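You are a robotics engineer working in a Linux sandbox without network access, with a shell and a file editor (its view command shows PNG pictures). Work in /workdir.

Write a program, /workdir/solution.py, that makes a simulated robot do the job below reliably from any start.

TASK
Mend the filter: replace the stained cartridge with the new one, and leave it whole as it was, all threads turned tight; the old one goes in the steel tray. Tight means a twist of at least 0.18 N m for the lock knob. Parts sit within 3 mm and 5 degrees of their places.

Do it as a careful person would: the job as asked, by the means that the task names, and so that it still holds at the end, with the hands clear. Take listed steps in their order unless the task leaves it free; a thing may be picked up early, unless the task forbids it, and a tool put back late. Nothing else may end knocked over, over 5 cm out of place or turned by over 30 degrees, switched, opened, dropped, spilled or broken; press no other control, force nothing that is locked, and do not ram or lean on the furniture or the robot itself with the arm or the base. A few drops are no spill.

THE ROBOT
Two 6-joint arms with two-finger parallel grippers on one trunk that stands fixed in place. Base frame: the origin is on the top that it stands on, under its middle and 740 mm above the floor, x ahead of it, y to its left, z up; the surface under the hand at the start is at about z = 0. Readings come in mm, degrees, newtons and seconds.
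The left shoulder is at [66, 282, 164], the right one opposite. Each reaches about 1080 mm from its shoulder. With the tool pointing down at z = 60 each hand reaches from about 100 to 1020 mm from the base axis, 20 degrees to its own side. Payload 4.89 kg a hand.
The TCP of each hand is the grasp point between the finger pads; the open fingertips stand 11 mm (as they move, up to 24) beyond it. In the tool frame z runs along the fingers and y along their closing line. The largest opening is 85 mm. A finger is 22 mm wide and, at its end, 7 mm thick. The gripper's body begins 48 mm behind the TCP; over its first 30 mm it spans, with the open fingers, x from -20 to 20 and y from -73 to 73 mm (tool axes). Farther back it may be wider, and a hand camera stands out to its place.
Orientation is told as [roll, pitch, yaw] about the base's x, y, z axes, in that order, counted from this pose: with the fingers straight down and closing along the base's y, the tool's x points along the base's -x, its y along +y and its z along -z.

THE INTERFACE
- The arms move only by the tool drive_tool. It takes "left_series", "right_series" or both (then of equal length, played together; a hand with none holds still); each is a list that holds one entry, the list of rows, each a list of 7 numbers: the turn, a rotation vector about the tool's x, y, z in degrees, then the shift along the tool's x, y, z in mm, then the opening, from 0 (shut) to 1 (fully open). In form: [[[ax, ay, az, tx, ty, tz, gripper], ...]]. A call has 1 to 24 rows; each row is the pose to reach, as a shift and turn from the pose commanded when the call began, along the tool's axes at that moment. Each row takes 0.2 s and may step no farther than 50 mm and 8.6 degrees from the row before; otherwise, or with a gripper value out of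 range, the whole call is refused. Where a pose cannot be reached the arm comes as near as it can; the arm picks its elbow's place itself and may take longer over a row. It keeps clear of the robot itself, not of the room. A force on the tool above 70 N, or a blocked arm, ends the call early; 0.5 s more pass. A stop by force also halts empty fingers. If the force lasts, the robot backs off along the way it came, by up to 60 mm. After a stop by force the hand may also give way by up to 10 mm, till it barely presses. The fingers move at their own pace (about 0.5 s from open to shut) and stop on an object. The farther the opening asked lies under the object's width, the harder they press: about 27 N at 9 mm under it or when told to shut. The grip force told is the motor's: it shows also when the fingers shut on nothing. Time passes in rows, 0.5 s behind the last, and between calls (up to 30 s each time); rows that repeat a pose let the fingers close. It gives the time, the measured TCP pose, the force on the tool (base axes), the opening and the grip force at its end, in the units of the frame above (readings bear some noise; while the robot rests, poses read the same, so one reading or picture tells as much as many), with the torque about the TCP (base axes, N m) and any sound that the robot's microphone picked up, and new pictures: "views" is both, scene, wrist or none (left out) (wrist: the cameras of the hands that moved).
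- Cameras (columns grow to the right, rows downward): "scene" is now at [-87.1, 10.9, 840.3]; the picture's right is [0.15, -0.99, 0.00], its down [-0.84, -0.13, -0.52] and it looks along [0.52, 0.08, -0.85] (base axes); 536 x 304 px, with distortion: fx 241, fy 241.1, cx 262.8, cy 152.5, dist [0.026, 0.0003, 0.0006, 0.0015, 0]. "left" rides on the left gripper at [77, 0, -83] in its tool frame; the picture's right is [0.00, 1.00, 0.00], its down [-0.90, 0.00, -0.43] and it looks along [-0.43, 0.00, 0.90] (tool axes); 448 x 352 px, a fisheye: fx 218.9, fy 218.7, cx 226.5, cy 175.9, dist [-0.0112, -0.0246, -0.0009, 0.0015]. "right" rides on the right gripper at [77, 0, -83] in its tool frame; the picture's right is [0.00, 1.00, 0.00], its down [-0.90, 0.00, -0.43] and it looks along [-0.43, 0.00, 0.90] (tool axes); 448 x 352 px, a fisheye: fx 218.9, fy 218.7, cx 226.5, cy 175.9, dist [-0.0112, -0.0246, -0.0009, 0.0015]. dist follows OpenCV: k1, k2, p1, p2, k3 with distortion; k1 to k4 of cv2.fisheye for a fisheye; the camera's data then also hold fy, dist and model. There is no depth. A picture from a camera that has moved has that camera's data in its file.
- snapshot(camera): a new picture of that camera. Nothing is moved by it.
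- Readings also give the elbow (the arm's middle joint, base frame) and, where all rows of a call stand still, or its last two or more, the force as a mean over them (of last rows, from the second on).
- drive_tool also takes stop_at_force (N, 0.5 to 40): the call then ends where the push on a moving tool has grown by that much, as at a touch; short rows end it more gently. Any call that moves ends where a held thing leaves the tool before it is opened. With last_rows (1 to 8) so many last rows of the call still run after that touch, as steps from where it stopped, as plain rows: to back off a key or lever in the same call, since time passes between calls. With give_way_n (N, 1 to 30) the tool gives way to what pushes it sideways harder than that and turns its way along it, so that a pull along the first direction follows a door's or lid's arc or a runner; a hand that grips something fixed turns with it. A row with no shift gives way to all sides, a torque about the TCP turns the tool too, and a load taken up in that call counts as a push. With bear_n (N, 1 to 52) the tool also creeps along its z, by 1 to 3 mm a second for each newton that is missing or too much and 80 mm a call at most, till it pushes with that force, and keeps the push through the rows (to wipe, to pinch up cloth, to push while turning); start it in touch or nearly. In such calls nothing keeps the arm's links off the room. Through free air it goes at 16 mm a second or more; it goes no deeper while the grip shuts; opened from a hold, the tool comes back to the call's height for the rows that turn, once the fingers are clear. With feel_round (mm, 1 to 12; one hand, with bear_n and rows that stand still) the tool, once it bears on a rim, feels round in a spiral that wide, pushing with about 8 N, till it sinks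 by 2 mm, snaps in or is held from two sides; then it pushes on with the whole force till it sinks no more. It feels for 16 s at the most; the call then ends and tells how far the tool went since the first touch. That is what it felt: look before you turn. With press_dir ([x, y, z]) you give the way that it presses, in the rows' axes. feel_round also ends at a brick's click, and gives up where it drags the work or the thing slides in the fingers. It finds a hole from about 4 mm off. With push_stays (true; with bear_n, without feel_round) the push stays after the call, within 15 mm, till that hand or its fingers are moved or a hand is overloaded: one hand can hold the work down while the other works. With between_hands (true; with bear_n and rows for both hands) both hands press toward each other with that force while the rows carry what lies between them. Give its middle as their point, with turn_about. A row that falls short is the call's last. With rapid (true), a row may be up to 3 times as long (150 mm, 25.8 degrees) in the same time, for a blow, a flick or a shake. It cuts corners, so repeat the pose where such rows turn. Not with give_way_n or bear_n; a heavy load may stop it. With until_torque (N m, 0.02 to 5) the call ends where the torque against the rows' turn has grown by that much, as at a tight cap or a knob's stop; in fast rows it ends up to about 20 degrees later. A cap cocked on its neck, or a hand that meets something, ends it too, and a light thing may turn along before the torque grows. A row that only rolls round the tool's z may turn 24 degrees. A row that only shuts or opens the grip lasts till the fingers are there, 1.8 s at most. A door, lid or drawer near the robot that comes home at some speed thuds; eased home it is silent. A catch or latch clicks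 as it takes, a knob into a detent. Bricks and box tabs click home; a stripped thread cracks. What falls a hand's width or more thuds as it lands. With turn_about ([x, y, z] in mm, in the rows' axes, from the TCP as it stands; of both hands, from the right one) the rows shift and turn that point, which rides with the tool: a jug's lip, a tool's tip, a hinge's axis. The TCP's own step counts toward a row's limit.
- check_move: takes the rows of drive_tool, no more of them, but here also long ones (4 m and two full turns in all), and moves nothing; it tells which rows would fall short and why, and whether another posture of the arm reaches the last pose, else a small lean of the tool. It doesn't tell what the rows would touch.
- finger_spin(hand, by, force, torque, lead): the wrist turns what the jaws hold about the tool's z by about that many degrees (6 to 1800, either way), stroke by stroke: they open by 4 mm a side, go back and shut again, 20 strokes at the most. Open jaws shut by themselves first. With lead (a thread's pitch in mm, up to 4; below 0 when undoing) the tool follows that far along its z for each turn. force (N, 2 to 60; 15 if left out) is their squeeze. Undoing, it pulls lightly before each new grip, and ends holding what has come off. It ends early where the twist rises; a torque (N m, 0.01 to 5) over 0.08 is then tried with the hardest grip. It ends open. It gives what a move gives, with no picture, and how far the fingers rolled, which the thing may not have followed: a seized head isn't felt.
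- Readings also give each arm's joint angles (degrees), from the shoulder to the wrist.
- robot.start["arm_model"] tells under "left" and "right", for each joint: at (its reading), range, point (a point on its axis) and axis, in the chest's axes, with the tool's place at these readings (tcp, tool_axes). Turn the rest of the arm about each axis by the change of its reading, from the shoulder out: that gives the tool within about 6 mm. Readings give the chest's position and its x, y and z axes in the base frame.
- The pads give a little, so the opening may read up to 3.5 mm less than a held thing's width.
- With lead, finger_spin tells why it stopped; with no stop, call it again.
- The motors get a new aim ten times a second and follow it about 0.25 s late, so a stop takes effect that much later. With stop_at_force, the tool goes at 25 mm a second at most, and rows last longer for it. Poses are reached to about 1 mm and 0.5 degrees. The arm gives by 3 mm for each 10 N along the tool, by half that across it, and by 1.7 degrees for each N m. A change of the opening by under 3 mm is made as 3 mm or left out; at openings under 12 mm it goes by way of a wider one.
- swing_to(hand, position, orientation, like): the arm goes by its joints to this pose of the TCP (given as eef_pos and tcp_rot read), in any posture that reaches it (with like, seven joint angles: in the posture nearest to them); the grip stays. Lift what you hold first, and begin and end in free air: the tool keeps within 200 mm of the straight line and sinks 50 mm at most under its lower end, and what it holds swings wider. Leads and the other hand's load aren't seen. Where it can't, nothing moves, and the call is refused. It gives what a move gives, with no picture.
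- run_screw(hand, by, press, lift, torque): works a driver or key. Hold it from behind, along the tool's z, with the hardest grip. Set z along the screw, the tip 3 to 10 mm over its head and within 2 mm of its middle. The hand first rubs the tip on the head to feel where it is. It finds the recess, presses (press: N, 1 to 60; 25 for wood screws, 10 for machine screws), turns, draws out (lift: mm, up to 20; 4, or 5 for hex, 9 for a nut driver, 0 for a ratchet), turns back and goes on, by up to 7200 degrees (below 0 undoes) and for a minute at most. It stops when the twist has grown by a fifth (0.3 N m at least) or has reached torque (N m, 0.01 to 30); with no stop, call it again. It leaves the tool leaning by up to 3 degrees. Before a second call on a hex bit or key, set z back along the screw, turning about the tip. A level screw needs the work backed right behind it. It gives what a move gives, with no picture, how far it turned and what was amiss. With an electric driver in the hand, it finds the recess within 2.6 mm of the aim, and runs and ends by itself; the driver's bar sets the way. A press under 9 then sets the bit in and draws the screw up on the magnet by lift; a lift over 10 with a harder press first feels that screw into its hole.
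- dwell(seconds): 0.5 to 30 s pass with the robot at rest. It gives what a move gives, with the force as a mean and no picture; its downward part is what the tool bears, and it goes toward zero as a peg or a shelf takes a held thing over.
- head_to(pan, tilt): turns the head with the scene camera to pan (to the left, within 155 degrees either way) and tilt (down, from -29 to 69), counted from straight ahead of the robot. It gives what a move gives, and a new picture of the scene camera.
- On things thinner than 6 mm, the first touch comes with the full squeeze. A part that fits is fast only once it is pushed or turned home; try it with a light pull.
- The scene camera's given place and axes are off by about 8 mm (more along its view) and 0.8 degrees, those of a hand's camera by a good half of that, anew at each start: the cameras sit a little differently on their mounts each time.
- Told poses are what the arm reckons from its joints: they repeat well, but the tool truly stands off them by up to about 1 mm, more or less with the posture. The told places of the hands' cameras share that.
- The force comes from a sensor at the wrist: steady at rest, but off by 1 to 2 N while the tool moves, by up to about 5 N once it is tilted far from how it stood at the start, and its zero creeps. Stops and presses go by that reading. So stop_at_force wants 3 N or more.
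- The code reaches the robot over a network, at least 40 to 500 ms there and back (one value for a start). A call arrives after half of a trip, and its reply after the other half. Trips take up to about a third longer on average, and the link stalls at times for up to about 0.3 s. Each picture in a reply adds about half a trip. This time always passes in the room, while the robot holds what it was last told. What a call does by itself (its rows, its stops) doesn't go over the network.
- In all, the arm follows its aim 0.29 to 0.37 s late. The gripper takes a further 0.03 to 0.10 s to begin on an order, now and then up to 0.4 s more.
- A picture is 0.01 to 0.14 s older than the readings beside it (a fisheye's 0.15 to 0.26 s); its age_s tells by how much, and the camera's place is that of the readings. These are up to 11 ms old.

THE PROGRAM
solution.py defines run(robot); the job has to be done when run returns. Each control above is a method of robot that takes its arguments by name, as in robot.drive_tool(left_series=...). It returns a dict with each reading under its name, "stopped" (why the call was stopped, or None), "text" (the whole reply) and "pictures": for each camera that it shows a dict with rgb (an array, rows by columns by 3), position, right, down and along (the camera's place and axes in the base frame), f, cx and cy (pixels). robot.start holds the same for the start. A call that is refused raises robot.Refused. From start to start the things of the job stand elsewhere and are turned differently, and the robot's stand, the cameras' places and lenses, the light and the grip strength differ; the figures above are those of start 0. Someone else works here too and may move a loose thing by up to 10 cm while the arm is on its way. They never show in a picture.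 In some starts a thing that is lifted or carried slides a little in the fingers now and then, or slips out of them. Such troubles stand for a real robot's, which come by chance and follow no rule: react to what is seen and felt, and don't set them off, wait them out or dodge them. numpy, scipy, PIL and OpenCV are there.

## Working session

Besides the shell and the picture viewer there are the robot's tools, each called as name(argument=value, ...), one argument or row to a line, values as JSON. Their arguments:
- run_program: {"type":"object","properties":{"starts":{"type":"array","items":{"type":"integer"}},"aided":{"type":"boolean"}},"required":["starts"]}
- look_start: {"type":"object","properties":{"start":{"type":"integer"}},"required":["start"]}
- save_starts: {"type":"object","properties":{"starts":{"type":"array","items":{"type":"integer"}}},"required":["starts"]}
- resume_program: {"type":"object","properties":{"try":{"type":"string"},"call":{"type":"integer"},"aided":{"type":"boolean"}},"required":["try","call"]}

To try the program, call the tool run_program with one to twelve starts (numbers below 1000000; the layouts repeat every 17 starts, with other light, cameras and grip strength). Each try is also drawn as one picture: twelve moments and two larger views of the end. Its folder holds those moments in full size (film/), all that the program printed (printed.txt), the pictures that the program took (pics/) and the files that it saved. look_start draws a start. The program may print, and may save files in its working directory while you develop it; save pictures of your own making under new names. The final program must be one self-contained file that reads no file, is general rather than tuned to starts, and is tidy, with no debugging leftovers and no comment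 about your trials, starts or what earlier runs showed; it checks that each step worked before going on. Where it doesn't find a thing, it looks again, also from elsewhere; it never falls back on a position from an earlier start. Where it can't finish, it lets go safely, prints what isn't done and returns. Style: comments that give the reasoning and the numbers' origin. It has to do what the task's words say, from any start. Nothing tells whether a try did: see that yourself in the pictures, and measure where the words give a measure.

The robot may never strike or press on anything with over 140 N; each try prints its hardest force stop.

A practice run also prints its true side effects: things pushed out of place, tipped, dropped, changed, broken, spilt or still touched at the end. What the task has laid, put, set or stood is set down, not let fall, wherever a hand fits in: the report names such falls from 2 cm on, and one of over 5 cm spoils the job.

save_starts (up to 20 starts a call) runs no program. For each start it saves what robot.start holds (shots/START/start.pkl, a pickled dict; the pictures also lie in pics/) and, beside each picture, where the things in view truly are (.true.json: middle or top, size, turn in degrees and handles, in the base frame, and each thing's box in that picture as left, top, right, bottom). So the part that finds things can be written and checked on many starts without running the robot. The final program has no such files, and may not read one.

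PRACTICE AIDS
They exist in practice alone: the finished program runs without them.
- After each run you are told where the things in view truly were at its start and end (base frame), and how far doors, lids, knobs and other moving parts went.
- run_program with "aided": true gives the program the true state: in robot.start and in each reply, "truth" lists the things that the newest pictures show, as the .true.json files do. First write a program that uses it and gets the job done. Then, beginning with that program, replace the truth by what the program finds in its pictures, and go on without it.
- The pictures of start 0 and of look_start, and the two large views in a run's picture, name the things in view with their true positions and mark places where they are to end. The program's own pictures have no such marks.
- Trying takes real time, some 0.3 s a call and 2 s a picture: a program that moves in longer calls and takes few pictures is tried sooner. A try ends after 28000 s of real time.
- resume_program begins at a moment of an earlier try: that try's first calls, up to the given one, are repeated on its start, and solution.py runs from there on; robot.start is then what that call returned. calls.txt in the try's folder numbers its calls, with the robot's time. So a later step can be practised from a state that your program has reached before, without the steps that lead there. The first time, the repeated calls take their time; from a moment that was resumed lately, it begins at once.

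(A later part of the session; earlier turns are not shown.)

run_program(
  starts=[34,35,36,37,38,39,40,41,42],
  aided=false,
)

```text
start 34: the program ran to its end; ended at 669 s after 314 calls; force stops 0; side effects: none; picture: runs/030_start34/film.png
truly, at the start (base frame, mm): new cartridge middle [388.0, -69.0, 38.0], turned 160.0 degrees; filter housing middle [355.0, 70.0, 87.0], turned -90.0 degrees; lock knob middle [355.0, 70.0, 159.0], turned -90.0 degrees; stained cartridge middle [355.0, 70.0, 70.0], turned -90.0 degrees; filter scrap top [415.0, 242.0, 4.0], turned -86.0 degrees; cup peg middle [385.0, 600.0, 48.0], turned 90.0 degrees; leaflet middle [600.0, 51.0, 133.0], turned -89.0 degrees; cup peg middle [385.0, 675.0, 48.0], turned 90.0 degrees; cup peg middle [320.0, 600.0, 48.0], turned 90.0 degrees
truly, at the end (base frame, mm): new cartridge middle [355.0, 70.0, 70.0], turned 145.0 degrees; filter housing middle [355.0, 70.0, 87.0], turned -88.0 degrees; lock knob middle [355.0, 70.0, 159.0], turned -136.0 degrees; stained cartridge middle [419.0, 238.0, 42.0], turned -90.0 degrees; filter scrap top [415.0, 242.0, 4.0], turned -86.0 degrees; leaflet middle [600.0, 51.0, 133.0], turned -89.0 degrees; steel tray middle [415.0, 242.0, 14.0], turned -86.0 degrees; leaflet middle [614.0, -520.0, 133.0], turned -90.0 degrees; enamel dish middle [415.0, -305.0, 25.0], turned -90.0 degrees; press frame middle [395.0, -520.0, 62.0], turned -90.0 degrees; cucumber piece middle [306.0, -305.0, 21.0], turned -90.0 degrees; cucumber piece middle [244.0, -305.0, 21.0], turned -90.0 degrees
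Trying again: the housing slipped out of the fingers.
Done: the filter is whole and tight, with the new cartridge in it and the old one in the tray.

start 35: the program ran to its end; ended at 631 s after 305 calls; force stops 0; side effects: none; picture: runs/030_start35/film.png
truly, at the start (base frame, mm): new cartridge middle [207.0, 19.0, 38.0], turned 9.0 degrees; filter housing middle [355.0, 70.0, 87.0], turned -90.0 degrees; lock knob middle [355.0, 70.0, 159.0], turned -90.0 degrees; stained cartridge middle [355.0, 70.0, 70.0], turned -90.0 degrees; filter scrap top [339.0, 294.0, 4.0], turned -83.0 degrees; leaflet middle [569.0, 208.0, 133.0], turned -93.0 degrees; steel tray middle [339.0, 294.0, 14.0], turned -83.0 degrees; enamel dish middle [415.0, -305.0, 25.0], turned -90.0 degrees; cucumber piece middle [306.0, -305.0, 21.0], turned -90.0 degrees
truly, at the end (base frame, mm): new cartridge middle [356.0, 70.0, 70.0], turned 10.0 degrees; filter housing middle [355.0, 70.0, 87.0], turned -90.0 degrees; lock knob middle [355.0, 70.0, 159.0], turned -71.0 degrees; stained cartridge middle [335.0, 289.0, 42.0], turned -90.0 degrees; filter scrap top [339.0, 294.0, 4.0], turned -83.0 degrees; leaflet middle [569.0, 208.0, 133.0], turned -93.0 degrees; steel tray middle [339.0, 294.0, 14.0], turned -83.0 degrees; leaflet middle [614.0, -520.0, 133.0], turned -90.0 degrees; enamel dish middle [415.0, -305.0, 25.0], turned -90.0 degrees; press frame middle [395.0, -520.0, 62.0], turned -90.0 degrees; cucumber piece middle [306.0, -305.0, 21.0], turned -90.0 degrees; yoke bar middle [260.0, -520.0, 8.0], turned -90.0 degrees; cucumber piece middle [244.0, -305.0, 21.0], turned -90.0 degrees; bamboo board middle [275.0, -305.0, 5.0], turned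 -90.0 degrees
Done: the filter is whole and tight, with the new cartridge in it and the old one in the tray.

start 36: the program ran to its end; ended at 630 s after 307 calls; force stops 0; side effects: none; picture: runs/030_start36/film.png
truly, at the start (base frame, mm): new cartridge middle [379.0, -68.0, 38.0], turned -26.0 degrees; filter housing middle [355.0, 70.0, 87.0], turned -90.0 degrees; lock knob middle [355.0, 70.0, 159.0], turned -90.0 degrees; stained cartridge middle [355.0, 70.0, 70.0], turned -90.0 degrees; filter scrap top [409.0, 236.0, 4.0], turned -94.0 degrees; leaflet middle [596.0, 151.0, 133.0], turned -89.0 degrees; enamel dish middle [415.0, -305.0, 25.0], turned -90.0 degrees; cucumber piece middle [306.0, -305.0, 21.0], turned -90.0 degrees
truly, at the end (base frame, mm): new cartridge middle [355.0, 70.0, 70.0], turned -25.0 degrees; filter housing middle [354.0, 69.0, 87.0], turned -90.0 degrees; lock knob middle [355.0, 70.0, 159.0], turned -130.0 degrees; stained cartridge middle [406.0, 235.0, 42.0], turned -90.0 degrees; filter scrap top [409.0, 236.0, 4.0], turned -94.0 degrees; steel tray middle [409.0, 236.0, 14.0], turned -94.0 degrees; leaflet middle [596.0, 151.0, 133.0], turned -89.0 degrees; leaflet middle [614.0, -520.0, 133.0], turned -90.0 degrees; enamel dish middle [415.0, -305.0, 25.0], turned -90.0 degrees; press frame middle [395.0, -520.0, 62.0], turned -90.0 degrees; cucumber piece middle [306.0, -305.0, 21.0], turned -90.0 degrees; cucumber piece middle [244.0, -305.0, 21.0], turned -90.0 degrees; yoke bar middle [260.0, -520.0, 8.0], turned -90.0 degrees; bamboo board middle [275.0, -305.0, 5.0], turned -90.0 degrees
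Done: the filter is whole and tight, with the new cartridge in it and the old one in the tray.

start 37: the program ran to its end; ended at 672 s after 302 calls; force stops 0; side effects: none; picture: runs/030_start37/film.png
truly, at the start (base frame, mm): new cartridge middle [309.0, 360.0, 38.0], turned 13.0 degrees; filter housing middle [355.0, 570.0, 87.0], turned -90.0 degrees; lock knob middle [355.0, 570.0, 159.0], turned -90.0 degrees; stained cartridge middle [355.0, 570.0, 70.0], turned -90.0 degrees; filter scrap top [227.0, 651.0, 4.0], turned -94.0 degrees; press frame middle [395.0, -20.0, 62.0], turned -90.0 degrees; leaflet middle [614.0, -20.0, 133.0], turned -90.0 degrees; enamel dish middle [415.0, 195.0, 25.0], turned -90.0 degrees; cucumber piece middle [306.0, 195.0, 21.0], turned -90.0 degrees; yoke bar middle [260.0, -20.0, 8.0], turned -90.0 degrees; cucumber piece middle [244.0, 195.0, 21.0], turned -90.0 degrees; bamboo board middle [275.0, 195.0, 5.0], turned -90.0 degrees; cup divider middle [200.0, 1085.0, 47.0], turned -90.0 degrees; cup peg middle [320.0, 1100.0, 48.0], turned 90.0 degrees; chopstick cup middle [230.0, 1170.0, 40.0], turned -90.0 degrees; cup peg middle [385.0, 1100.0, 48.0], turned 90.0 degrees
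truly, at the end (base frame, mm): new cartridge middle [354.0, 570.0, 70.0], turned 15.0 degrees; filter housing middle [355.0, 571.0, 87.0], turned -90.0 degrees; lock knob middle [355.0, 570.0, 159.0], turned 171.0 degrees; stained cartridge middle [223.0, 652.0, 42.0], turned -90.0 degrees; filter scrap top [227.0, 651.0, 4.0], turned -94.0 degrees; steel tray middle [227.0, 651.0, 14.0], turned -94.0 degrees; leaflet middle [606.0, 493.0, 133.0], turned -91.0 degrees; press frame middle [395.0, -20.0, 62.0], turned -90.0 degrees; leaflet middle [614.0, -20.0, 133.0], turned -90.0 degrees; enamel dish middle [415.0, 195.0, 25.0], turned -90.0 degrees; cucumber piece middle [306.0, 195.0, 21.0], turned -90.0 degrees; yoke bar middle [260.0, -20.0, 8.0], turned -90.0 degrees; cucumber piece middle [244.0, 195.0, 21.0], turned -90.0 degrees; bamboo board middle [275.0, 195.0, 5.0], turned -90.0 degrees
Done: the filter is whole and tight, with the new cartridge in it and the old one in the tray.

start 38: the program ran to its end; ended at 650 s after 332 calls; force stops 0; side effects: none; picture: runs/030_start38/film.png
truly, at the start (base frame, mm): new cartridge middle [383.0, -87.0, 38.0], turned 68.0 degrees; filter housing middle [355.0, 70.0, 87.0], turned -90.0 degrees; lock knob middle [355.0, 70.0, 159.0], turned -90.0 degrees; stained cartridge middle [355.0, 70.0, 70.0], turned -90.0 degrees; filter scrap top [283.0, 219.0, 4.0], turned -94.0 degrees; leaflet middle [606.0, 92.0, 133.0], turned -88.0 degrees; enamel dish middle [415.0, -305.0, 25.0], turned -90.0 degrees; steel tray middle [283.0, 219.0, 14.0], turned -94.0 degrees
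truly, at the end (base frame, mm): new cartridge middle [355.0, 69.0, 70.0], turned 68.0 degrees; filter housing middle [354.0, 70.0, 87.0], turned -94.0 degrees; lock knob middle [355.0, 70.0, 159.0], turned -111.0 degrees; stained cartridge middle [279.0, 223.0, 42.0], turned -90.0 degrees; filter scrap top [283.0, 219.0, 4.0], turned -94.0 degrees; steel tray middle [283.0, 219.0, 14.0], turned -94.0 degrees; leaflet middle [606.0, 92.0, 133.0], turned -88.0 degrees; leaflet middle [614.0, -520.0, 133.0], turned -90.0 degrees; enamel dish middle [415.0, -305.0, 25.0], turned -90.0 degrees; press frame middle [395.0, -520.0, 62.0], turned -90.0 degrees; cucumber piece middle [306.0, -305.0, 21.0], turned -90.0 degrees; cucumber piece middle [244.0, -305.0, 21.0], turned -90.0 degrees
Trying again: the lock knob slipped out of the fingers.
  found lock knob [  81. -108.    9.] None None
Trying again: the housing slipped out of the fingers.
Done: the filter is whole and tight, with the new cartridge in it and the old one in the tray.

start 39: the program ran to its end; ended at 968 s after 494 calls; force stops 0; side effects: none; picture: runs/030_start39/film.png
truly, at the start (base frame, mm): new cartridge middle [218.0, 384.0, 38.0], turned -166.0 degrees; filter housing middle [305.0, 520.0, 87.0], turned -90.0 degrees; lock knob middle [305.0, 520.0, 159.0], turned -90.0 degrees; stained cartridge middle [305.0, 520.0, 70.0], turned -90.0 degrees; filter scrap top [227.0, 688.0, 4.0], turned -106.0 degrees; leaflet middle [527.0, 583.0, 133.0], turned -81.0 degrees; enamel dish middle [365.0, 145.0, 25.0], turned -90.0 degrees; leaflet middle [564.0, -70.0, 133.0], turned -90.0 degrees; cucumber piece middle [256.0, 145.0, 21.0], turned -90.0 degrees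; press frame middle [345.0, -70.0, 62.0], turned -90.0 degrees; cucumber piece middle [194.0, 145.0, 21.0], turned -90.0 degrees; bamboo board middle [225.0, 145.0, 5.0], turned -90.0 degrees; yoke bar middle [210.0, -70.0, 8.0], turned -90.0 degrees
truly, at the end (base frame, mm): new cartridge middle [306.0, 520.0, 70.0], turned -42.0 degrees; filter housing middle [304.0, 520.0, 87.0], turned -90.0 degrees; lock knob middle [305.0, 520.0, 159.0], turned -169.0 degrees; stained cartridge middle [227.0, 694.0, 42.0], turned -90.0 degrees; filter scrap top [227.0, 688.0, 4.0], turned -106.0 degrees; leaflet middle [527.0, 583.0, 133.0], turned -81.0 degrees; steel tray middle [227.0, 688.0, 14.0], turned -106.0 degrees; leaflet middle [564.0, -70.0, 133.0], turned -90.0 degrees; press frame middle [345.0, -70.0, 62.0], turned -90.0 degrees; enamel dish middle [365.0, 145.0, 25.0], turned -90.0 degrees; cucumber piece middle [256.0, 145.0, 21.0], turned -90.0 degrees; yoke bar middle [210.0, -70.0, 8.0], turned -90.0 degrees; cucumber piece middle [194.0, 145.0, 21.0], turned -90.0 degrees; bamboo board middle [225.0, 145.0, 5.0], turned -90.0 degrees
Trying again: the new cartridge slipped out of the fingers.
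  found new cartr [241. 419.  27.] [-0.8  0.6  0. ] None
Trying again: the new cartridge slipped out of the fingers.
  found new cartr [311. 371.  27.] [-0.8  0.6  0. ] None
  found new cartr [399. 871.  38.] None None
Trying again: the lock knob slid in the fingers.
Done: the filter is whole and tight, with the new cartridge in it and the old one in the tray.

start 40: the program ran to its end; ended at 703 s after 363 calls; force stops 0; side effects: none; picture: runs/030_start40/film.png
truly, at the start (base frame, mm): new cartridge middle [427.0, -35.0, 38.0], turned 107.0 degrees; filter housing middle [355.0, 70.0, 87.0], turned -90.0 degrees; lock knob middle [355.0, 70.0, 159.0], turned -90.0 degrees; stained cartridge middle [355.0, 70.0, 70.0], turned -90.0 degrees; filter scrap top [278.0, 292.0, 4.0], turned -83.0 degrees; leaflet middle [603.0, 120.0, 133.0], turned -89.0 degrees; enamel dish middle [415.0, -305.0, 25.0], turned -90.0 degrees
truly, at the end (base frame, mm): new cartridge middle [355.0, 70.0, 70.0], turned -178.0 degrees; filter housing middle [355.0, 70.0, 87.0], turned -92.0 degrees; lock knob middle [355.0, 70.0, 159.0], turned -136.0 degrees; stained cartridge middle [277.0, 295.0, 42.0], turned -90.0 degrees; filter scrap top [278.0, 292.0, 4.0], turned -83.0 degrees; leaflet middle [603.0, 120.0, 133.0], turned -89.0 degrees; steel tray middle [278.0, 292.0, 14.0], turned -83.0 degrees; leaflet middle [614.0, -520.0, 133.0], turned -90.0 degrees; enamel dish middle [415.0, -305.0, 25.0], turned -90.0 degrees; press frame middle [395.0, -520.0, 62.0], turned -90.0 degrees; cucumber piece middle [306.0, -305.0, 21.0], turned -90.0 degrees; cucumber piece middle [244.0, -305.0, 21.0], turned -90.0 degrees
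Trying again: the housing slipped out of the fingers.
  found housing [220. 116.  63.] None None
Done: the filter is whole and tight, with the new cartridge in it and the old one in the tray.

start 41: the program ran to its end; ended at 841 s after 399 calls; force stops 0; side effects: none; picture: runs/030_start41/film.png
truly, at the start (base frame, mm): new cartridge middle [299.0, 299.0, 38.0], turned -179.0 degrees; filter housing middle [305.0, 470.0, 87.0], turned -90.0 degrees; sealing collar middle [305.0, 470.0, 116.0], turned -90.0 degrees; lock knob middle [305.0, 470.0, 159.0], turned -90.0 degrees; stained cartridge middle [305.0, 470.0, 70.0], turned -90.0 degrees; filter scrap top [250.0, 659.0, 4.0], turned -92.0 degrees; enamel dish middle [365.0, 95.0, 25.0], turned -90.0 degrees; chopstick cup middle [180.0, 1070.0, 40.0], turned -90.0 degrees; cucumber piece middle [256.0, 95.0, 21.0], turned -90.0 degrees; cup peg middle [270.0, 1075.0, 48.0], turned 90.0 degrees; leaflet middle [564.0, -120.0, 133.0], turned -90.0 degrees; cup peg middle [335.0, 1075.0, 48.0], turned 90.0 degrees; cup peg middle [270.0, 1000.0, 48.0], turned 90.0 degrees; cucumber piece middle [194.0, 95.0, 21.0], turned -90.0 degrees; bamboo board middle [225.0, 95.0, 5.0], turned -90.0 degrees; press frame middle [345.0, -120.0, 62.0], turned -90.0 degrees
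truly, at the end (base frame, mm): new cartridge middle [299.0, 299.0, 38.0], turned -179.0 degrees; filter housing middle [109.0, 794.0, 63.0], turned -90.0 degrees; sealing collar middle [250.0, 655.0, 13.0], turned -135.0 degrees; lock knob middle [234.0, 814.0, 9.0], turned -158.0 degrees; stained cartridge middle [349.0, 235.0, 38.0], turned -90.0 degrees; filter scrap top [250.0, 659.0, 4.0], turned -92.0 degrees; leaflet middle [564.0, -120.0, 133.0], turned -90.0 degrees; press frame middle [345.0, -120.0, 62.0], turned -90.0 degrees; enamel dish middle [365.0, 95.0, 25.0], turned -90.0 degrees; steel tray middle [250.0, 659.0, 14.0], turned -92.0 degrees; cucumber piece middle [256.0, 95.0, 21.0], turned -90.0 degrees; yoke bar middle [210.0, -120.0, 8.0], turned -90.0 degrees; cucumber piece middle [194.0, 95.0, 21.0], turned -90.0 degrees; bamboo board middle [225.0, 95.0, 5.0], turned -90.0 degrees; cup peg middle [270.0, 1000.0, 48.0], turned 90.0 degrees; cup peg middle [335.0, 1000.0, 48.0], turned 90.0 degrees
Trying again: the stained cartridge isn't in the tray.
Trying again: the stained cartridge isn't in the tray.
Trying again: the stained cartridge isn't in the tray.
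Trying again: the stained cartridge isn't in the tray.
Trying again: the stained cartridge isn't in the tray.
Trying again: the stained cartridge isn't in the tray.
Trying again: the stained cartridge isn't in the tray.
Trying again: the stained cartridge isn't in the tray.
Stopped: it keeps going amiss. Not done: put the stained cartridge in the steel tray; put in the new cartridge; press on the sealing collar; put on the housing; screw the lock knob tight.

start 42: the program ran to its end; ended at 618 s after 307 calls; force stops 0; side effects: none; picture: runs/030_start42/film.png
truly, at the start (base frame, mm): new cartridge middle [409.0, -83.0, 38.0], turned -59.0 degrees; filter housing middle [355.0, 70.0, 87.0], turned -90.0 degrees; lock knob middle [355.0, 70.0, 159.0], turned -90.0 degrees; stained cartridge middle [355.0, 70.0, 70.0], turned -90.0 degrees; filter scrap top [349.0, 300.0, 4.0], turned -120.0 degrees; leaflet middle [570.0, 103.0, 133.0], turned -92.0 degrees; enamel dish middle [415.0, -305.0, 25.0], turned -90.0 degrees; cup peg middle [385.0, 600.0, 48.0], turned 90.0 degrees; cup peg middle [385.0, 675.0, 48.0], turned 90.0 degrees; cup peg middle [320.0, 600.0, 48.0], turned 90.0 degrees
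truly, at the end (base frame, mm): new cartridge middle [355.0, 69.0, 70.0], turned -88.0 degrees; filter housing middle [355.0, 70.0, 87.0], turned -96.0 degrees; lock knob middle [355.0, 70.0, 159.0], turned -137.0 degrees; stained cartridge middle [348.0, 301.0, 42.0], turned -90.0 degrees; filter scrap top [349.0, 300.0, 4.0], turned -120.0 degrees; leaflet middle [570.0, 103.0, 133.0], turned -92.0 degrees; steel tray middle [349.0, 300.0, 14.0], turned -120.0 degrees; leaflet middle [614.0, -520.0, 133.0], turned -90.0 degrees; enamel dish middle [415.0, -305.0, 25.0], turned -90.0 degrees; press frame middle [395.0, -520.0, 62.0], turned -90.0 degrees; cucumber piece middle [306.0, -305.0, 21.0], turned -90.0 degrees; cucumber piece middle [244.0, -305.0, 21.0], turned -90.0 degrees
Done: the filter is whole and tight, with the new cartridge in it and the old one in the tray.
```

```bash
cd /workdir; ls; ls runs | tail -20; ls runs/030_start41; grep -n -i "tray" runs/030_start41/log.txt | head -40; cat runs/030_start41/printed.txt | head -40
```

```text
dev
pics
runs
shots
solution.py
src
src_021
src_023
src_027
src_029
start0
028_start9
029_start0
029_start10
029_start14
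029_start15
029_start16
029_start4
029_start6
029_start7
029_start8
029_start9
030_start34
030_start35
030_start36
030_start37
030_start38
030_start39
030_start40
030_start41
030_start42
01_survey-find_filter.pkl
02_survey-find_filter.pkl
03_survey-calibrate.pkl
04_survey-calibrate.pkl
05_survey-calibrate.pkl
06_survey-calibrate.pkl
07_survey.pkl
08_survey.pkl
09_survey.pkl
10_survey.pkl
11_survey.pkl
12_survey.pkl
13_remove-park-set_down.pkl
14_remove-park-set_down.pkl
15_calibrate_on-approach.pkl
16_calibrate_on-calibrate.pkl
17_calibrate_on-calibrate.pkl
18_calibrate_on-calibrate.pkl
19_remove-park-set_down.pkl
20_discard-park-set_down.pkl
21_discard.pkl
22_discard.pkl
23_discard-pick-locate.pkl
24_discard-pick-close_in-approach.pkl
25_discard-pick-close_in.pkl
26_discard-park-set_down.pkl
27_discard.pkl
28_discard.pkl
29_discard-pick-locate.pkl
30_discard-pick-close_in-approach.pkl
31_discard-pick-close_in.pkl
32_discard-park-set_down.pkl
33_discard.pkl
34_discard.pkl
35_discard-pick-locate.pkl
36_discard-pick-close_in-approach.pkl
37_discard-pick-close_in.pkl
38_discard-park-set_down.pkl
39_discard.pkl
40_discard.pkl
41_discard-pick-locate.pkl
42_discard-pick-close_in-approach.pkl
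43_discard-pick-close_in.pkl
44_discard-park-set_down.pkl
45_discard.pkl
46_discard.pkl
47_discard-pick-locate.pkl
48_discard-pick-close_in-approach.pkl
49_discard-pick-close_in.pkl
50_discard-park-set_down.pkl
51_discard.pkl
52_discard.pkl
53_discard-pick-locate.pkl
54_discard-pick-close_in-approach.pkl
55_discard-pick-close_in.pkl
56_discard-park-set_down.pkl
57_discard.pkl
58_discard.pkl
59_discard-pick-locate.pkl
60_discard-pick-close_in-approach.pkl
61_discard-pick-close_in.pkl
62_discard-park-set_down.pkl
63_discard.pkl
64_discard.pkl
bench.pk
calls.txt
film
film.png
log.txt
pics
printed.txt
solution.py
55:   # find_tray [[] True] -> [0.76 [247.24 655.22] 85]
246:   # find_tray [[] False] -> [0.78 [245.24 659.22] 85]
247:PRINT Trying again: the stained cartridge isn't in the tray.
299:   # find_tray [[] False] -> [0.77 [246.24 657.22] 0]
300:PRINT Trying again: the stained cartridge isn't in the tray.
352:   # find_tray [[] False] -> [0.77 [244.24 655.22] 0]
353:PRINT Trying again: the stained cartridge isn't in the tray.
405:   # find_tray [[] False] -> [0.78 [245.24 656.22] 0]
406:PRINT Trying again: the stained cartridge isn't in the tray.
458:   # find_tray [[] False] -> [0.77 [243.24 657.22] 85]
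459:PRINT Trying again: the stained cartridge isn't in the tray.
511:   # find_tray [[] False] -> [0.76 [244.24 655.22] 0]
512:PRINT Trying again: the stained cartridge isn't in the tray.
564:   # find_tray [[] False] -> [0.73 [245.24 656.22] 85]
565:PRINT Trying again: the stained cartridge isn't in the tray.
617:   # find_tray [[] False] -> [0.76 [246.24 657.22] 85]
618:PRINT Trying again: the stained cartridge isn't in the tray.
619:PRINT Stopped: it keeps going amiss. Not done: put the stained cartridge in the steel tray; put in the new cartridge; press on the sealing collar; put on the housing; screw the lock knob tight.
Trying again: the stained cartridge isn't in the tray.
Trying again: the stained cartridge isn't in the tray.
Trying again: the stained cartridge isn't in the tray.
Trying again: the stained cartridge isn't in the tray.
Trying again: the stained cartridge isn't in the tray.
Trying again: the stained cartridge isn't in the tray.
Trying again: the stained cartridge isn't in the tray.
Trying again: the stained cartridge isn't in the tray.
Stopped: it keeps going amiss. Not done: put the stained cartridge in the steel tray; put in the new cartridge; press on the sealing collar; put on the housing; screw the lock knob tight.
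```

```bash
cd /workdir; wc -l src/*; cat src/a_head.py src/b_vision.py
```

```text
   97 src/a_head.py
  331 src/b_vision.py
   94 src/c_bench.py
  184 src/d_hand.py
  715 src/e_job.py
  121 src/v0.py
  275 src/vision.py
 1817 total
"""Mend a water filter: swap its stained cartridge for the new one.

The filter is a stack on an upright rod: cartridge, sealing collar (a push fit), housing and
lock knob (threaded). One hand takes the stack apart, stands the parts on free bench, puts the
old cartridge in the steel tray and builds the stack up again round the new one.

Each loose part has a black bore in the middle of its top. The hand camera finds that bore just
before each grip and again before the part goes on the rod; heights are found by touch. Each step
checks its outcome. If a part has been moved or has slipped, it is searched for, stood up if it
fell over, and the step is done again.

Lengths are in mm, angles in degrees, forces in N and torques in N m, all in the base frame.
"""

from collections import namedtuple
from functools import cached_property
from itertools import islice, product

import cv2
import numpy as np
from scipy import ndimage
from scipy.optimize import least_squares, minimize
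from scipy.spatial.transform import Rotation

# The kit, as measured on it.
#   colour: the map of View that shows its top;  radius: of the top, where it is gripped
#   widest, bore: radii;  seat: the height of its foot in the whole filter
#   short: how far over its seat it stops until it is screwed or pressed home
#   grip: how far over its foot the fingertips stop, with the hand upright and with it leaning.
#         They keep off the bench, the collar's flange and the housing's cap. A cartridge is
#         taken by its last 9 mm, as the rod stands 58 mm out of it and would meet the palm.
#   shape: its stretches from the foot up, each as (from, to, radius, how much of its colour it has).
#         The housing's ends show through its tube, so the tube comes first and the foot's hole last.
Part = namedtuple("Part", "name colour radius widest height bore seat short grip shape")
KNOB = Part("lock knob", "black", 16.5, 17, 18, 3.9, 150, 7.5, (3, 3), ((0, 4, 10, 1), (4, 18, 16.5, 1)))
COLLAR = Part("sealing collar", "blue", 15, 19, 18, 5.0, 107, 2, (6, 6), ((0, 4, 18.5, 1), (4, 18, 15, 1)))
HOUSING = Part("housing", "pale", 21, 39, 126, 5.25, 24, 0, (111, 111),
               ((9, 101, 36, -1), (101, 110, 39, 1), (110, 126, 21, 1), (0, 9, 39, 1), (4, 5, 31, 0)))
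OLD = Part("stained cartridge", "brown", 27, 27, 75, 5.3, 32, 0, (66.4, 40),
           ((0, 4, 27, 0.5), (4, 71, 26, 1), (71, 75, 27, 0.5)))
NEW = Part("new cartridge", "blue", 27, 27, 75, 5.3, 32, 0, (66.4, 40),
           ((0, 4, 27, 1), (4, 71, 26, 0), (71, 75, 27, 1)))
ROD_TIP = 165
PITCH = 1.25                # M8, right-handed
TRAY_HALF, TRAY_FLOOR, TRAY_RIM = 64, 4, 28

TIGHT = 0.32                # about twice the 0.18 asked for, so that it holds whatever the sensor errs
CARRY = ROD_TIP + 17        # height of a carried part's foot: room for it to slide in the fingers
TRAVEL = 240                # height of the empty hand: its fingertips pass over all of the kit
LOOKOUT = 390               # height for looking about: well over the leaflets, which are 265 high
GENTLY = 20                 # a row's length with a part in the hand: 100 mm a second
TURN_LEAN = 38              # the most that leaves the camera and the wrist room over the bench
PALM_ON_ROD = ROD_TIP - 48  # TCP height at which the palm meets the rod


class Trouble(Exception):
    """The job can't go on."""


class Amiss(Trouble):
    """A part isn't where it should be: it is to be found, and the step done again."""


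def ramp(x, low, high):
    """0 at low, 1 at high and even in between: a threshold with a soft edge."""
    return np.clip((x - low) / (high - low), 0, 1).astype(np.float32)


def heading(degrees):
    return np.stack([np.cos(np.radians(degrees)), np.sin(np.radians(degrees))], -1)


def bearing_of(direction):
    return np.degrees(np.arctan2(direction[1], direction[0]))


def wrap(degrees):
    return (degrees + 180) % 360 - 180


def at(xy, z):
    """Points at height z over the places xy."""
    xy = np.asarray(xy, float)[..., :2]
    return np.concatenate([xy, np.full(xy.shape[:-1] + (1,), float(z))], -1)


def apart(a, b):
    """The level distance between places."""
    return np.linalg.norm(np.asarray(a)[..., :2] - np.asarray(b)[..., :2], axis=-1)


def first_of(findings):
    return next((found for found in findings if found is not None), None)


def top_of(part):
    return part.seat + part.height


# ---------------------------------------------------------------------------------- seeing

class View:
    """A picture and its camera. mount is the camera's error on its mount: a shift (mm) and
    a turn (degrees), both in the camera's own axes."""

    def __init__(self, picture, mount=np.zeros(6)):
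        self.picture = picture
        self.rgb = picture["rgb"].astype(np.float32)
        self.known = np.zeros(self.rgb.shape[:2], bool)  # the pixels that show things already accounted for
        self.set_mount(mount)

    def set_mount(self, mount):
        told = [self.picture[axis] for axis in ("right", "down", "along")]
        told = Rotation.from_matrix(told).as_matrix()
        self.eye = np.array(self.picture["position"], float) + mount[:3] @ told
        self.axes = Rotation.from_rotvec(mount[3:], degrees=True).as_matrix() @ told

    def project(self, points):
        lens = self.picture
        q = (np.asarray(points, float) - self.eye) @ self.axes.T
        side = np.hypot(q[..., 0], q[..., 1]) + 1e-9
        angle = np.minimum(np.arctan2(side, q[..., 2]), 1.25)  # all beyond lies outside the picture
        if lens["model"] == "fisheye":
            t, terms = angle, lens["dist"]
        else:
            t, terms = np.tan(angle), lens["dist"][:2]
        scale = t * (1 + sum(k * t ** (2 * i + 2) for i, k in enumerate(terms))) / side
        return np.stack([lens["f"] * q[..., 0] * scale + lens["cx"],
                         lens["fy"] * q[..., 1] * scale + lens["cy"]], -1)

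    def sample(self, image, points, method=cv2.INTER_LINEAR):
        """What a map of this picture holds at a 2-D array of points; 0 outside the picture."""
        pixels = self.project(points).astype(np.float32)
        return cv2.remap(np.asarray(image, np.float32), pixels[..., 0], pixels[..., 1], method)

    def silhouette(self, cylinders, margin):
        """The pixels that upright cylinders (x, y, radius, foot, top) cover, grown by a margin."""
        covered = np.zeros(self.rgb.shape[:2], np.uint8)
        for x, y, radius, foot, top in cylinders:
            rim = [x, y] + (radius + margin) * heading(np.arange(0, 360, 30))
            outline = self.project(np.vstack([at(rim, foot), at(rim, top)])).astype(np.int32)
            cv2.fillConvexPoly(covered, cv2.convexHull(outline), 1)
        return covered > 0

    def pixel_size(self, point):
        return np.linalg.norm(self.eye - point) / self.picture["f"]

    @cached_property
    def lit(self):
        """The pixels inside the fisheye's black border."""
        rows, columns = np.indices(self.rgb.shape[:2])
        off_centre = np.hypot(columns - self.picture["cx"], rows - self.picture["cy"])
        return (off_centre < 0.97 * self.picture["f"]) | (self.picture["model"] != "fisheye")

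    @cached_property
    def relative(self):
        """The colours over the bench's own, which takes out exposure and colour cast."""
        ahead = Grid((100, self.eye[1] - 500), (460, self.eye[1] + 500), 8)
        colours = self.sample(self.rgb, at(ahead.xy, 0)).reshape(-1, 3)
        grey = (colours.min(1) > 70) & (colours.max(1) < 1.5 * colours.min(1))
        bench = np.median(colours[grey], axis=0) if grey.sum() > 20 else 160.0
        return (self.rgb + 2) / bench

    @cached_property
    def light(self):
        return np.log(cv2.GaussianBlur(self.relative, (0, 0), 1.0)).mean(axis=2)

    @cached_property
    def tint(self):
        colour = np.log(cv2.GaussianBlur(self.relative, (0, 0), 1.4))
        return np.linalg.norm(colour - colour.mean(axis=2, keepdims=True), axis=2)

    @cached_property
    def bare(self):
        """Bare bench: the large patches of the bench's tint with no edge in them. Soft shadows
        change the light by under 1.5 % a pixel, the outlines of things by much more."""
        slope = np.hypot(*np.gradient(self.light))
        plain = (slope < 0.015) & (self.tint < 0.055) & (self.light > -0.6) & (self.light < 0.22) & self.lit
        labels, _ = ndimage.label(ndimage.binary_opening(plain, iterations=2))
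        return (labels > 0) & (np.bincount(labels.ravel())[labels] > 2500)

    @cached_property
    def black(self):
        return ramp(self.relative.max(axis=2), 0.8, 0.6) * self.lit * (1 - self.blue)

    @cached_property
    def white(self):
        return ramp(self.relative.min(axis=2), 1.0, 1.12) * self.lit

    @cached_property
    def pale(self):
        """White at its dullest: seen against the window, the bench is as bright."""
        return ramp(self.relative.min(axis=2), 0.7, 0.9) * ramp(self.tint, 0.16, 0.1) * self.lit

    @cached_property
    def glazed(self):
        """The housing's two colours: 1 for its white ends, which are lighter than most of what
        lies round them, and -1 for its clear tube, which adds a tenth or two of blue."""
        grey, colour = self.rgb.mean(axis=2), cv2.GaussianBlur(self.relative, (0, 0), 1.4)
        ends = ramp(grey / (cv2.medianBlur(grey.astype(np.uint8), 121) + 1.0), 1.04, 1.16) * self.pale
        blueness = colour[..., 2] / colour[..., 0]
        tube = ramp(blueness, 1.04, 1.11) * ramp(blueness, 1.4, 1.3) * ramp(colour[..., 2], 0.6, 0.7)
        return ends * ~self.bare - tube

    @cached_property
    def blue(self):
        return ramp(self.relative[..., 2] / self.relative[..., 0], 1.4, 1.8) * (self.rgb[..., 2] > 45)

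    @cached_property
    def brown(self):
        return ramp(self.relative[..., 0] / self.relative[..., 2], 1.12, 1.22) * (self.rgb[..., 0] > 30)


class Grid:
    """A level raster onto which pictures are laid out at a chosen height, so that round
    things show round and in their true size."""

    def __init__(self, low, high, cell):
        self.cell = cell
        self.xy = np.stack(np.meshgrid(np.arange(low[0], high[0], cell),
                                       np.arange(low[1], high[1], cell), indexing="ij"), -1)

    def offsets(self, reach):
        n = int(reach / self.cell) + 1
        return np.moveaxis(np.mgrid[-n:n + 1, -n:n + 1], 0, -1) * self.cell

    @staticmethod
    def mean(layer, stencil):
        kernel = (stencil / stencil.sum()).astype(np.float32)
        return cv2.filter2D(layer.astype(np.float32), -1, kernel, borderType=cv2.BORDER_CONSTANT)

    def ring(self, view, image, z, inner, outer):
        """For each cell, the mean of a picture's map over a level ring round it."""
        radius = np.linalg.norm(self.offsets(outer), axis=-1)
        layer = view.sample(image, at(self.xy, z))
        return np.maximum(self.mean(layer, (radius >= inner) & (radius <= outer)), 0)

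    def peaks(self, score, least, spacing, most=4):
        found, score = [], score.copy()
        while len(found) < most and score.max() >= least:
            place = self.xy[np.unravel_index(score.argmax(), score.shape)].astype(float)
            found.append((float(score.max()), place))
            score[apart(self.xy, place) < spacing] = 0
        return found


def filter_score(view, grid):
    """A lone black knob over a white cap over a white base, with bare bench round it."""
    knob = grid.ring(view, view.black, 160, 6, 14) * ramp(grid.ring(view, view.black, 160, 32, 44), 0.3, 0.1)
    return (knob * grid.ring(view, view.white, 132, 27, 37) * np.sqrt(grid.ring(view, view.white, 24, 45, 58))
            * ramp(grid.ring(view, view.bare, 0, 90, 130), 0.0, 0.3))


def spout_bearing(views, axis):
    """The spout stands on a white block beside the base, square to the base's two lugs."""
    angles = np.arange(0, 360, 3.0)
    def whiteness(turn, radii, z):
        points = at(axis + heading(angles + turn)[:, None] * np.array(radii)[:, None], z)
        return np.mean([view.sample(view.white, points).mean(axis=1) for view in views], axis=0)
    block = sum(whiteness(turn, (70, 78, 86), 22) for turn in (-9, 0, 9)) / 3
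    lugs = sum(whiteness(turn, (68, 73, 78), 6) for turn in (-90, 90)) / 2
    return angles[np.argmax(ndimage.gaussian_filter1d(block + lugs, 1, mode="wrap"))]


def find_tray(views, grid, empty=True):
    """The steel tray mirrors the room, so it is known by its shape: four straight walls in a
    square, bare bench round them and, while it is empty, a plain floor. Gives (score, middle, turn)."""
    plane = at(grid.xy, 16)  # half way up the walls, whose upper and lower edges both show
    edges, bare, seen = 0, 0, 1e-3
    for view in views:
        shown = view.sample(view.lit, plane) > 0.99
        slope = np.stack(np.gradient(view.sample(view.light, plane), grid.cell), -1)
        size = np.linalg.norm(slope, axis=-1, keepdims=True) + 1e-6
        across = slope / size * np.sqrt(ramp(size, 0.004, 0.015)) * shown[..., None]
        edges = edges + across[..., :, None] * across[..., None, :]
        bare, seen = bare + view.sample(view.bare, plane), seen + shown
    edges = edges / seen[..., None, None]
    radius = np.linalg.norm(grid.offsets(125), axis=-1)
    likely = ramp(grid.mean(bare / seen, (radius > 100) & (radius < 125)), 0.05, 0.25)
    if empty:
        likely *= ramp(grid.mean(edges[..., 0, 0] + edges[..., 1, 1], radius < 48), 0.75, 0.35)
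    offsets, best = grid.offsets(90), (0.0, None, None)
    for turn in range(0, 90, 5):
        score = likely
        for side in range(0, 360, 90):
            out, along = heading(turn + side), heading(turn + side + 90)
            wall = (abs(offsets @ out - 63) < 7) & (abs(offsets @ along) < 55)
            score = score * np.maximum(grid.mean(edges @ out @ out - edges @ along @ along, wall), 0) ** 0.25
        for value, place in grid.peaks(score, best[0], 1, most=1):
            best = (value, place, turn)
    return best


def radial_edges(view, centre, z, radii, inside):
    """Going outward from a dark middle in 48 directions, where the picture gets half as
    bright as it will be. inside tells how many of the radii lie safely in the dark."""
    points = at(centre + heading(np.arange(48) * 7.5)[:, None] * radii[:, None], z)
    values = view.sample(view.rgb.max(axis=2), points, cv2.INTER_CUBIC)
    dark, bright = np.median(values[:, :inside]), np.percentile(values, 92, axis=1)
    half, ray = (dark + bright) / 2, np.arange(48)
    k = np.maximum(np.argmax(values > half[:, None], axis=1), 1)
    share = np.clip((half - values[ray, k - 1]) / (values[ray, k] - values[ray, k - 1] + 1e-6), 0, 1)
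    edges = points[ray, k - 1] + share[:, None] * (points[ray, k] - points[ray, k - 1])
    return edges[:, :2], dark / (np.median(bright) + 1)


def fit_hole(view, part, guess, z):
    """The middle of the black bore in a part's top at height z, or None if none shows there."""
    centre = np.array(guess[:2], float)
    pixel = view.pixel_size(at(centre, z))
    for _ in range(4):
        edges, darkness = radial_edges(view, centre, z, np.linspace(0, part.bore + 1 + 3 * pixel, 40), 6)
        fit = least_squares(lambda c: apart(edges, c) - c[2], [*centre, part.bore],
                            loss="cauchy", f_scale=0.3 * pixel)
        centre = fit.x[:2]
    round_enough = np.percentile(abs(fit.fun), 75) < 0.25 + 0.5 * pixel
    right_size = abs(fit.x[2] - part.bore) < 0.6 + 0.5 * pixel
    if round_enough and right_size and darkness < 0.7 and apart(centre, guess) < part.bore:
        return centre
    return None


def fit_knob(view, guess, z):
    """The knob's middle from its outline, for when the rod's bright tip fills its bore. The
    outline is the top disc swept toward the camera down to the foot."""
    centre = np.array(guess[:2], float)
    shrink = KNOB.height / (view.eye[2] - z + KNOB.height) * np.linspace(0, 1, 9)[:, None]
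    for _ in range(5):
        sweep = (view.eye[:2] - centre) * shrink
        reach = KNOB.radius + np.linalg.norm(sweep[-1]) + 4 + 3 * view.pixel_size(at(centre, z))
        edges, darkness = radial_edges(view, centre, z, np.linspace(9, reach, 80), 8)
        fit = least_squares(lambda c: (apart(edges, (c[:2] + sweep)[:, None]) - c[2] * (1 - shrink)).min(0),
                            [*centre, KNOB.radius], loss="cauchy", f_scale=0.5)
        centre = fit.x[:2]
    good = np.percentile(abs(fit.fun), 70) < 1.5 and abs(fit.x[2] - KNOB.radius) < 2.5 and darkness < 0.7
    return centre if good else None


def find_upright(view, part, near, reach, floor=0):
    """The places within reach of near where the part may stand, the likeliest first: a disc of
    its colour and size at the height of its top, with a dark bore in the middle."""
    grid, z = Grid(near - reach - 60, near + reach + 60, 1.5), floor + part.height
    colour, value = getattr(view, part.colour), view.rgb.max(axis=2)
    bore = grid.ring(view, value, z, 0, 2.5) / (grid.ring(view, value, z, part.bore + 2, part.bore + 5) + 1)
    score = grid.ring(view, colour, z, part.bore + 2, part.radius - 2) * (1 - np.minimum(bore, 1))
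    if part is HOUSING:  # its outline may not show, but no print has so wide a blank round a dot
        score *= ramp(grid.ring(view, colour, z, part.bore + 3, part.widest - 6), 0.75, 0.92)
    else:
        score *= ramp(grid.ring(view, colour, z, part.widest + 6, part.widest + 12), 0.9, 0.4)
    return grid.peaks(score * (apart(grid.xy, near) < reach), 0.25, 20)


def find_bore(view, part, near, reach, floor=0):
    """The exact middle of an upright part within reach of near, or None."""
    guesses = [near] + [place for _, place in find_upright(view, part, near, reach, floor)]
    return first_of(fit_hole(view, part, guess, floor + part.height) for guess in guesses)


def lying(part, place, bearing):
    """The middle of a part that lies with its top toward bearing, and the direction of that top.
    The collar's flange props its foot up by 15 degrees."""
    up, out = heading(105 if part is COLLAR else 90)
    lowest = min((z - part.height / 2) * up - radius * out for *ends, radius, _ in part.shape for z in ends)
    return at(place, -lowest), at(out * heading(bearing), up)


def likeness(view, part, middle, top):
    """How well the picture correlates with a drawing of the part in this pose."""
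    image = view.glazed if part is HOUSING else getattr(view, part.colour)
    centre, half = view.project(middle), (np.hypot(part.height / 2, part.widest) + 12) / view.pixel_size(middle)
    low, high = np.maximum(centre - half, 0).astype(int), np.maximum(centre + half, 0).astype(int)
    window = np.s_[low[1]:high[1], low[0]:high[0]]
    valid = view.lit[window] & ~view.known[window]
    if view.lit[window].sum() < 3 * half ** 2 or not valid.any():
        return 0.0
    across = np.linalg.svd(top[None])[2][1:]
    ring, drawing = heading(np.arange(0, 360, 22.5)) @ across, np.zeros(image[window].shape, np.float32)
    order = 1 if part is HOUSING or (view.eye - middle) @ top > 0 else -1  # the farthest stretch first
    for *ends, radius, share in part.shape[::order]:
        rims = middle + (np.array(ends) - part.height / 2)[:, None, None] * top + radius * ring
        outline = cv2.convexHull((16 * (view.project(rims.reshape(-1, 3)) - low)).astype(np.int32))
        cv2.fillConvexPoly(drawing, outline, share, shift=4)
    drawn, seen = cv2.blur(drawing, (3, 3)), image[window][valid]
    drawn, seen = drawn - drawn.mean(), seen - seen.mean()
    return drawn[valid] @ seen / np.sqrt((np.sum(drawn ** 2) + 1e-3) * (seen @ seen + 1e-3 * len(seen)))


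def find_lying(views, part, places):
    """How the part lies at about one of these places. Gives (likeness, middle, direction of its top)."""
    def misfit(state):
        return -np.mean([likeness(view, part, *lying(part, state[:2], state[2])) for view in views])

    firsts = [min(((*place, bearing) for place in places), key=misfit) for bearing in range(0, 360, 20)]
    fits = [minimize(misfit, state, method="Nelder-Mead",
                     options={"initial_simplex": np.vstack([state, state + np.diag([5, 5, 10])]), "maxfev": 70})
            for state in sorted(firsts, key=misfit)[:6]]
    best = min(fits, key=lambda fit: fit.fun)
    return -best.fun, *lying(part, best.x[:2], best.x[2])


class Calibration:
    """The hand camera sits up to some mm and half a degree off its told pose, more than the
    parts' play on the rod. Sightings of marks that stand still, taken with the wrist rolled
    to several sides, give both that error and where the marks truly are."""

    def __init__(self):
        self.mount, self.marks, self.sightings = np.zeros(6), {}, []

    def add(self, mark, view, point, error):
        """The mark seems to be at point in this view, to within error mm."""
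        self.marks.setdefault(mark, point)
        self.sightings.append((mark, view, view.project(point), error / view.pixel_size(point)))

    def solve(self):
        names = list(self.marks)

        def misfit(state):
            self.mount = state[:6].copy()
            for name, place in zip(names, state[6:].reshape(-1, 2)):
                self.marks[name] = at(place, self.marks[name][2])
            errors = [self.mount / [3, 3, 3, 0.3, 0.3, 0.3]]  # the spread the camera's data allow
            for mark, view, pixel, error in self.sightings:
                view.set_mount(self.mount)
                errors.append((view.project(self.marks[mark]) - pixel) / error)
            return np.concatenate(errors)

        first = np.concatenate([self.mount] + [self.marks[name][:2] for name in names])
        misfit(least_squares(misfit, first, loss="soft_l1").x)
```

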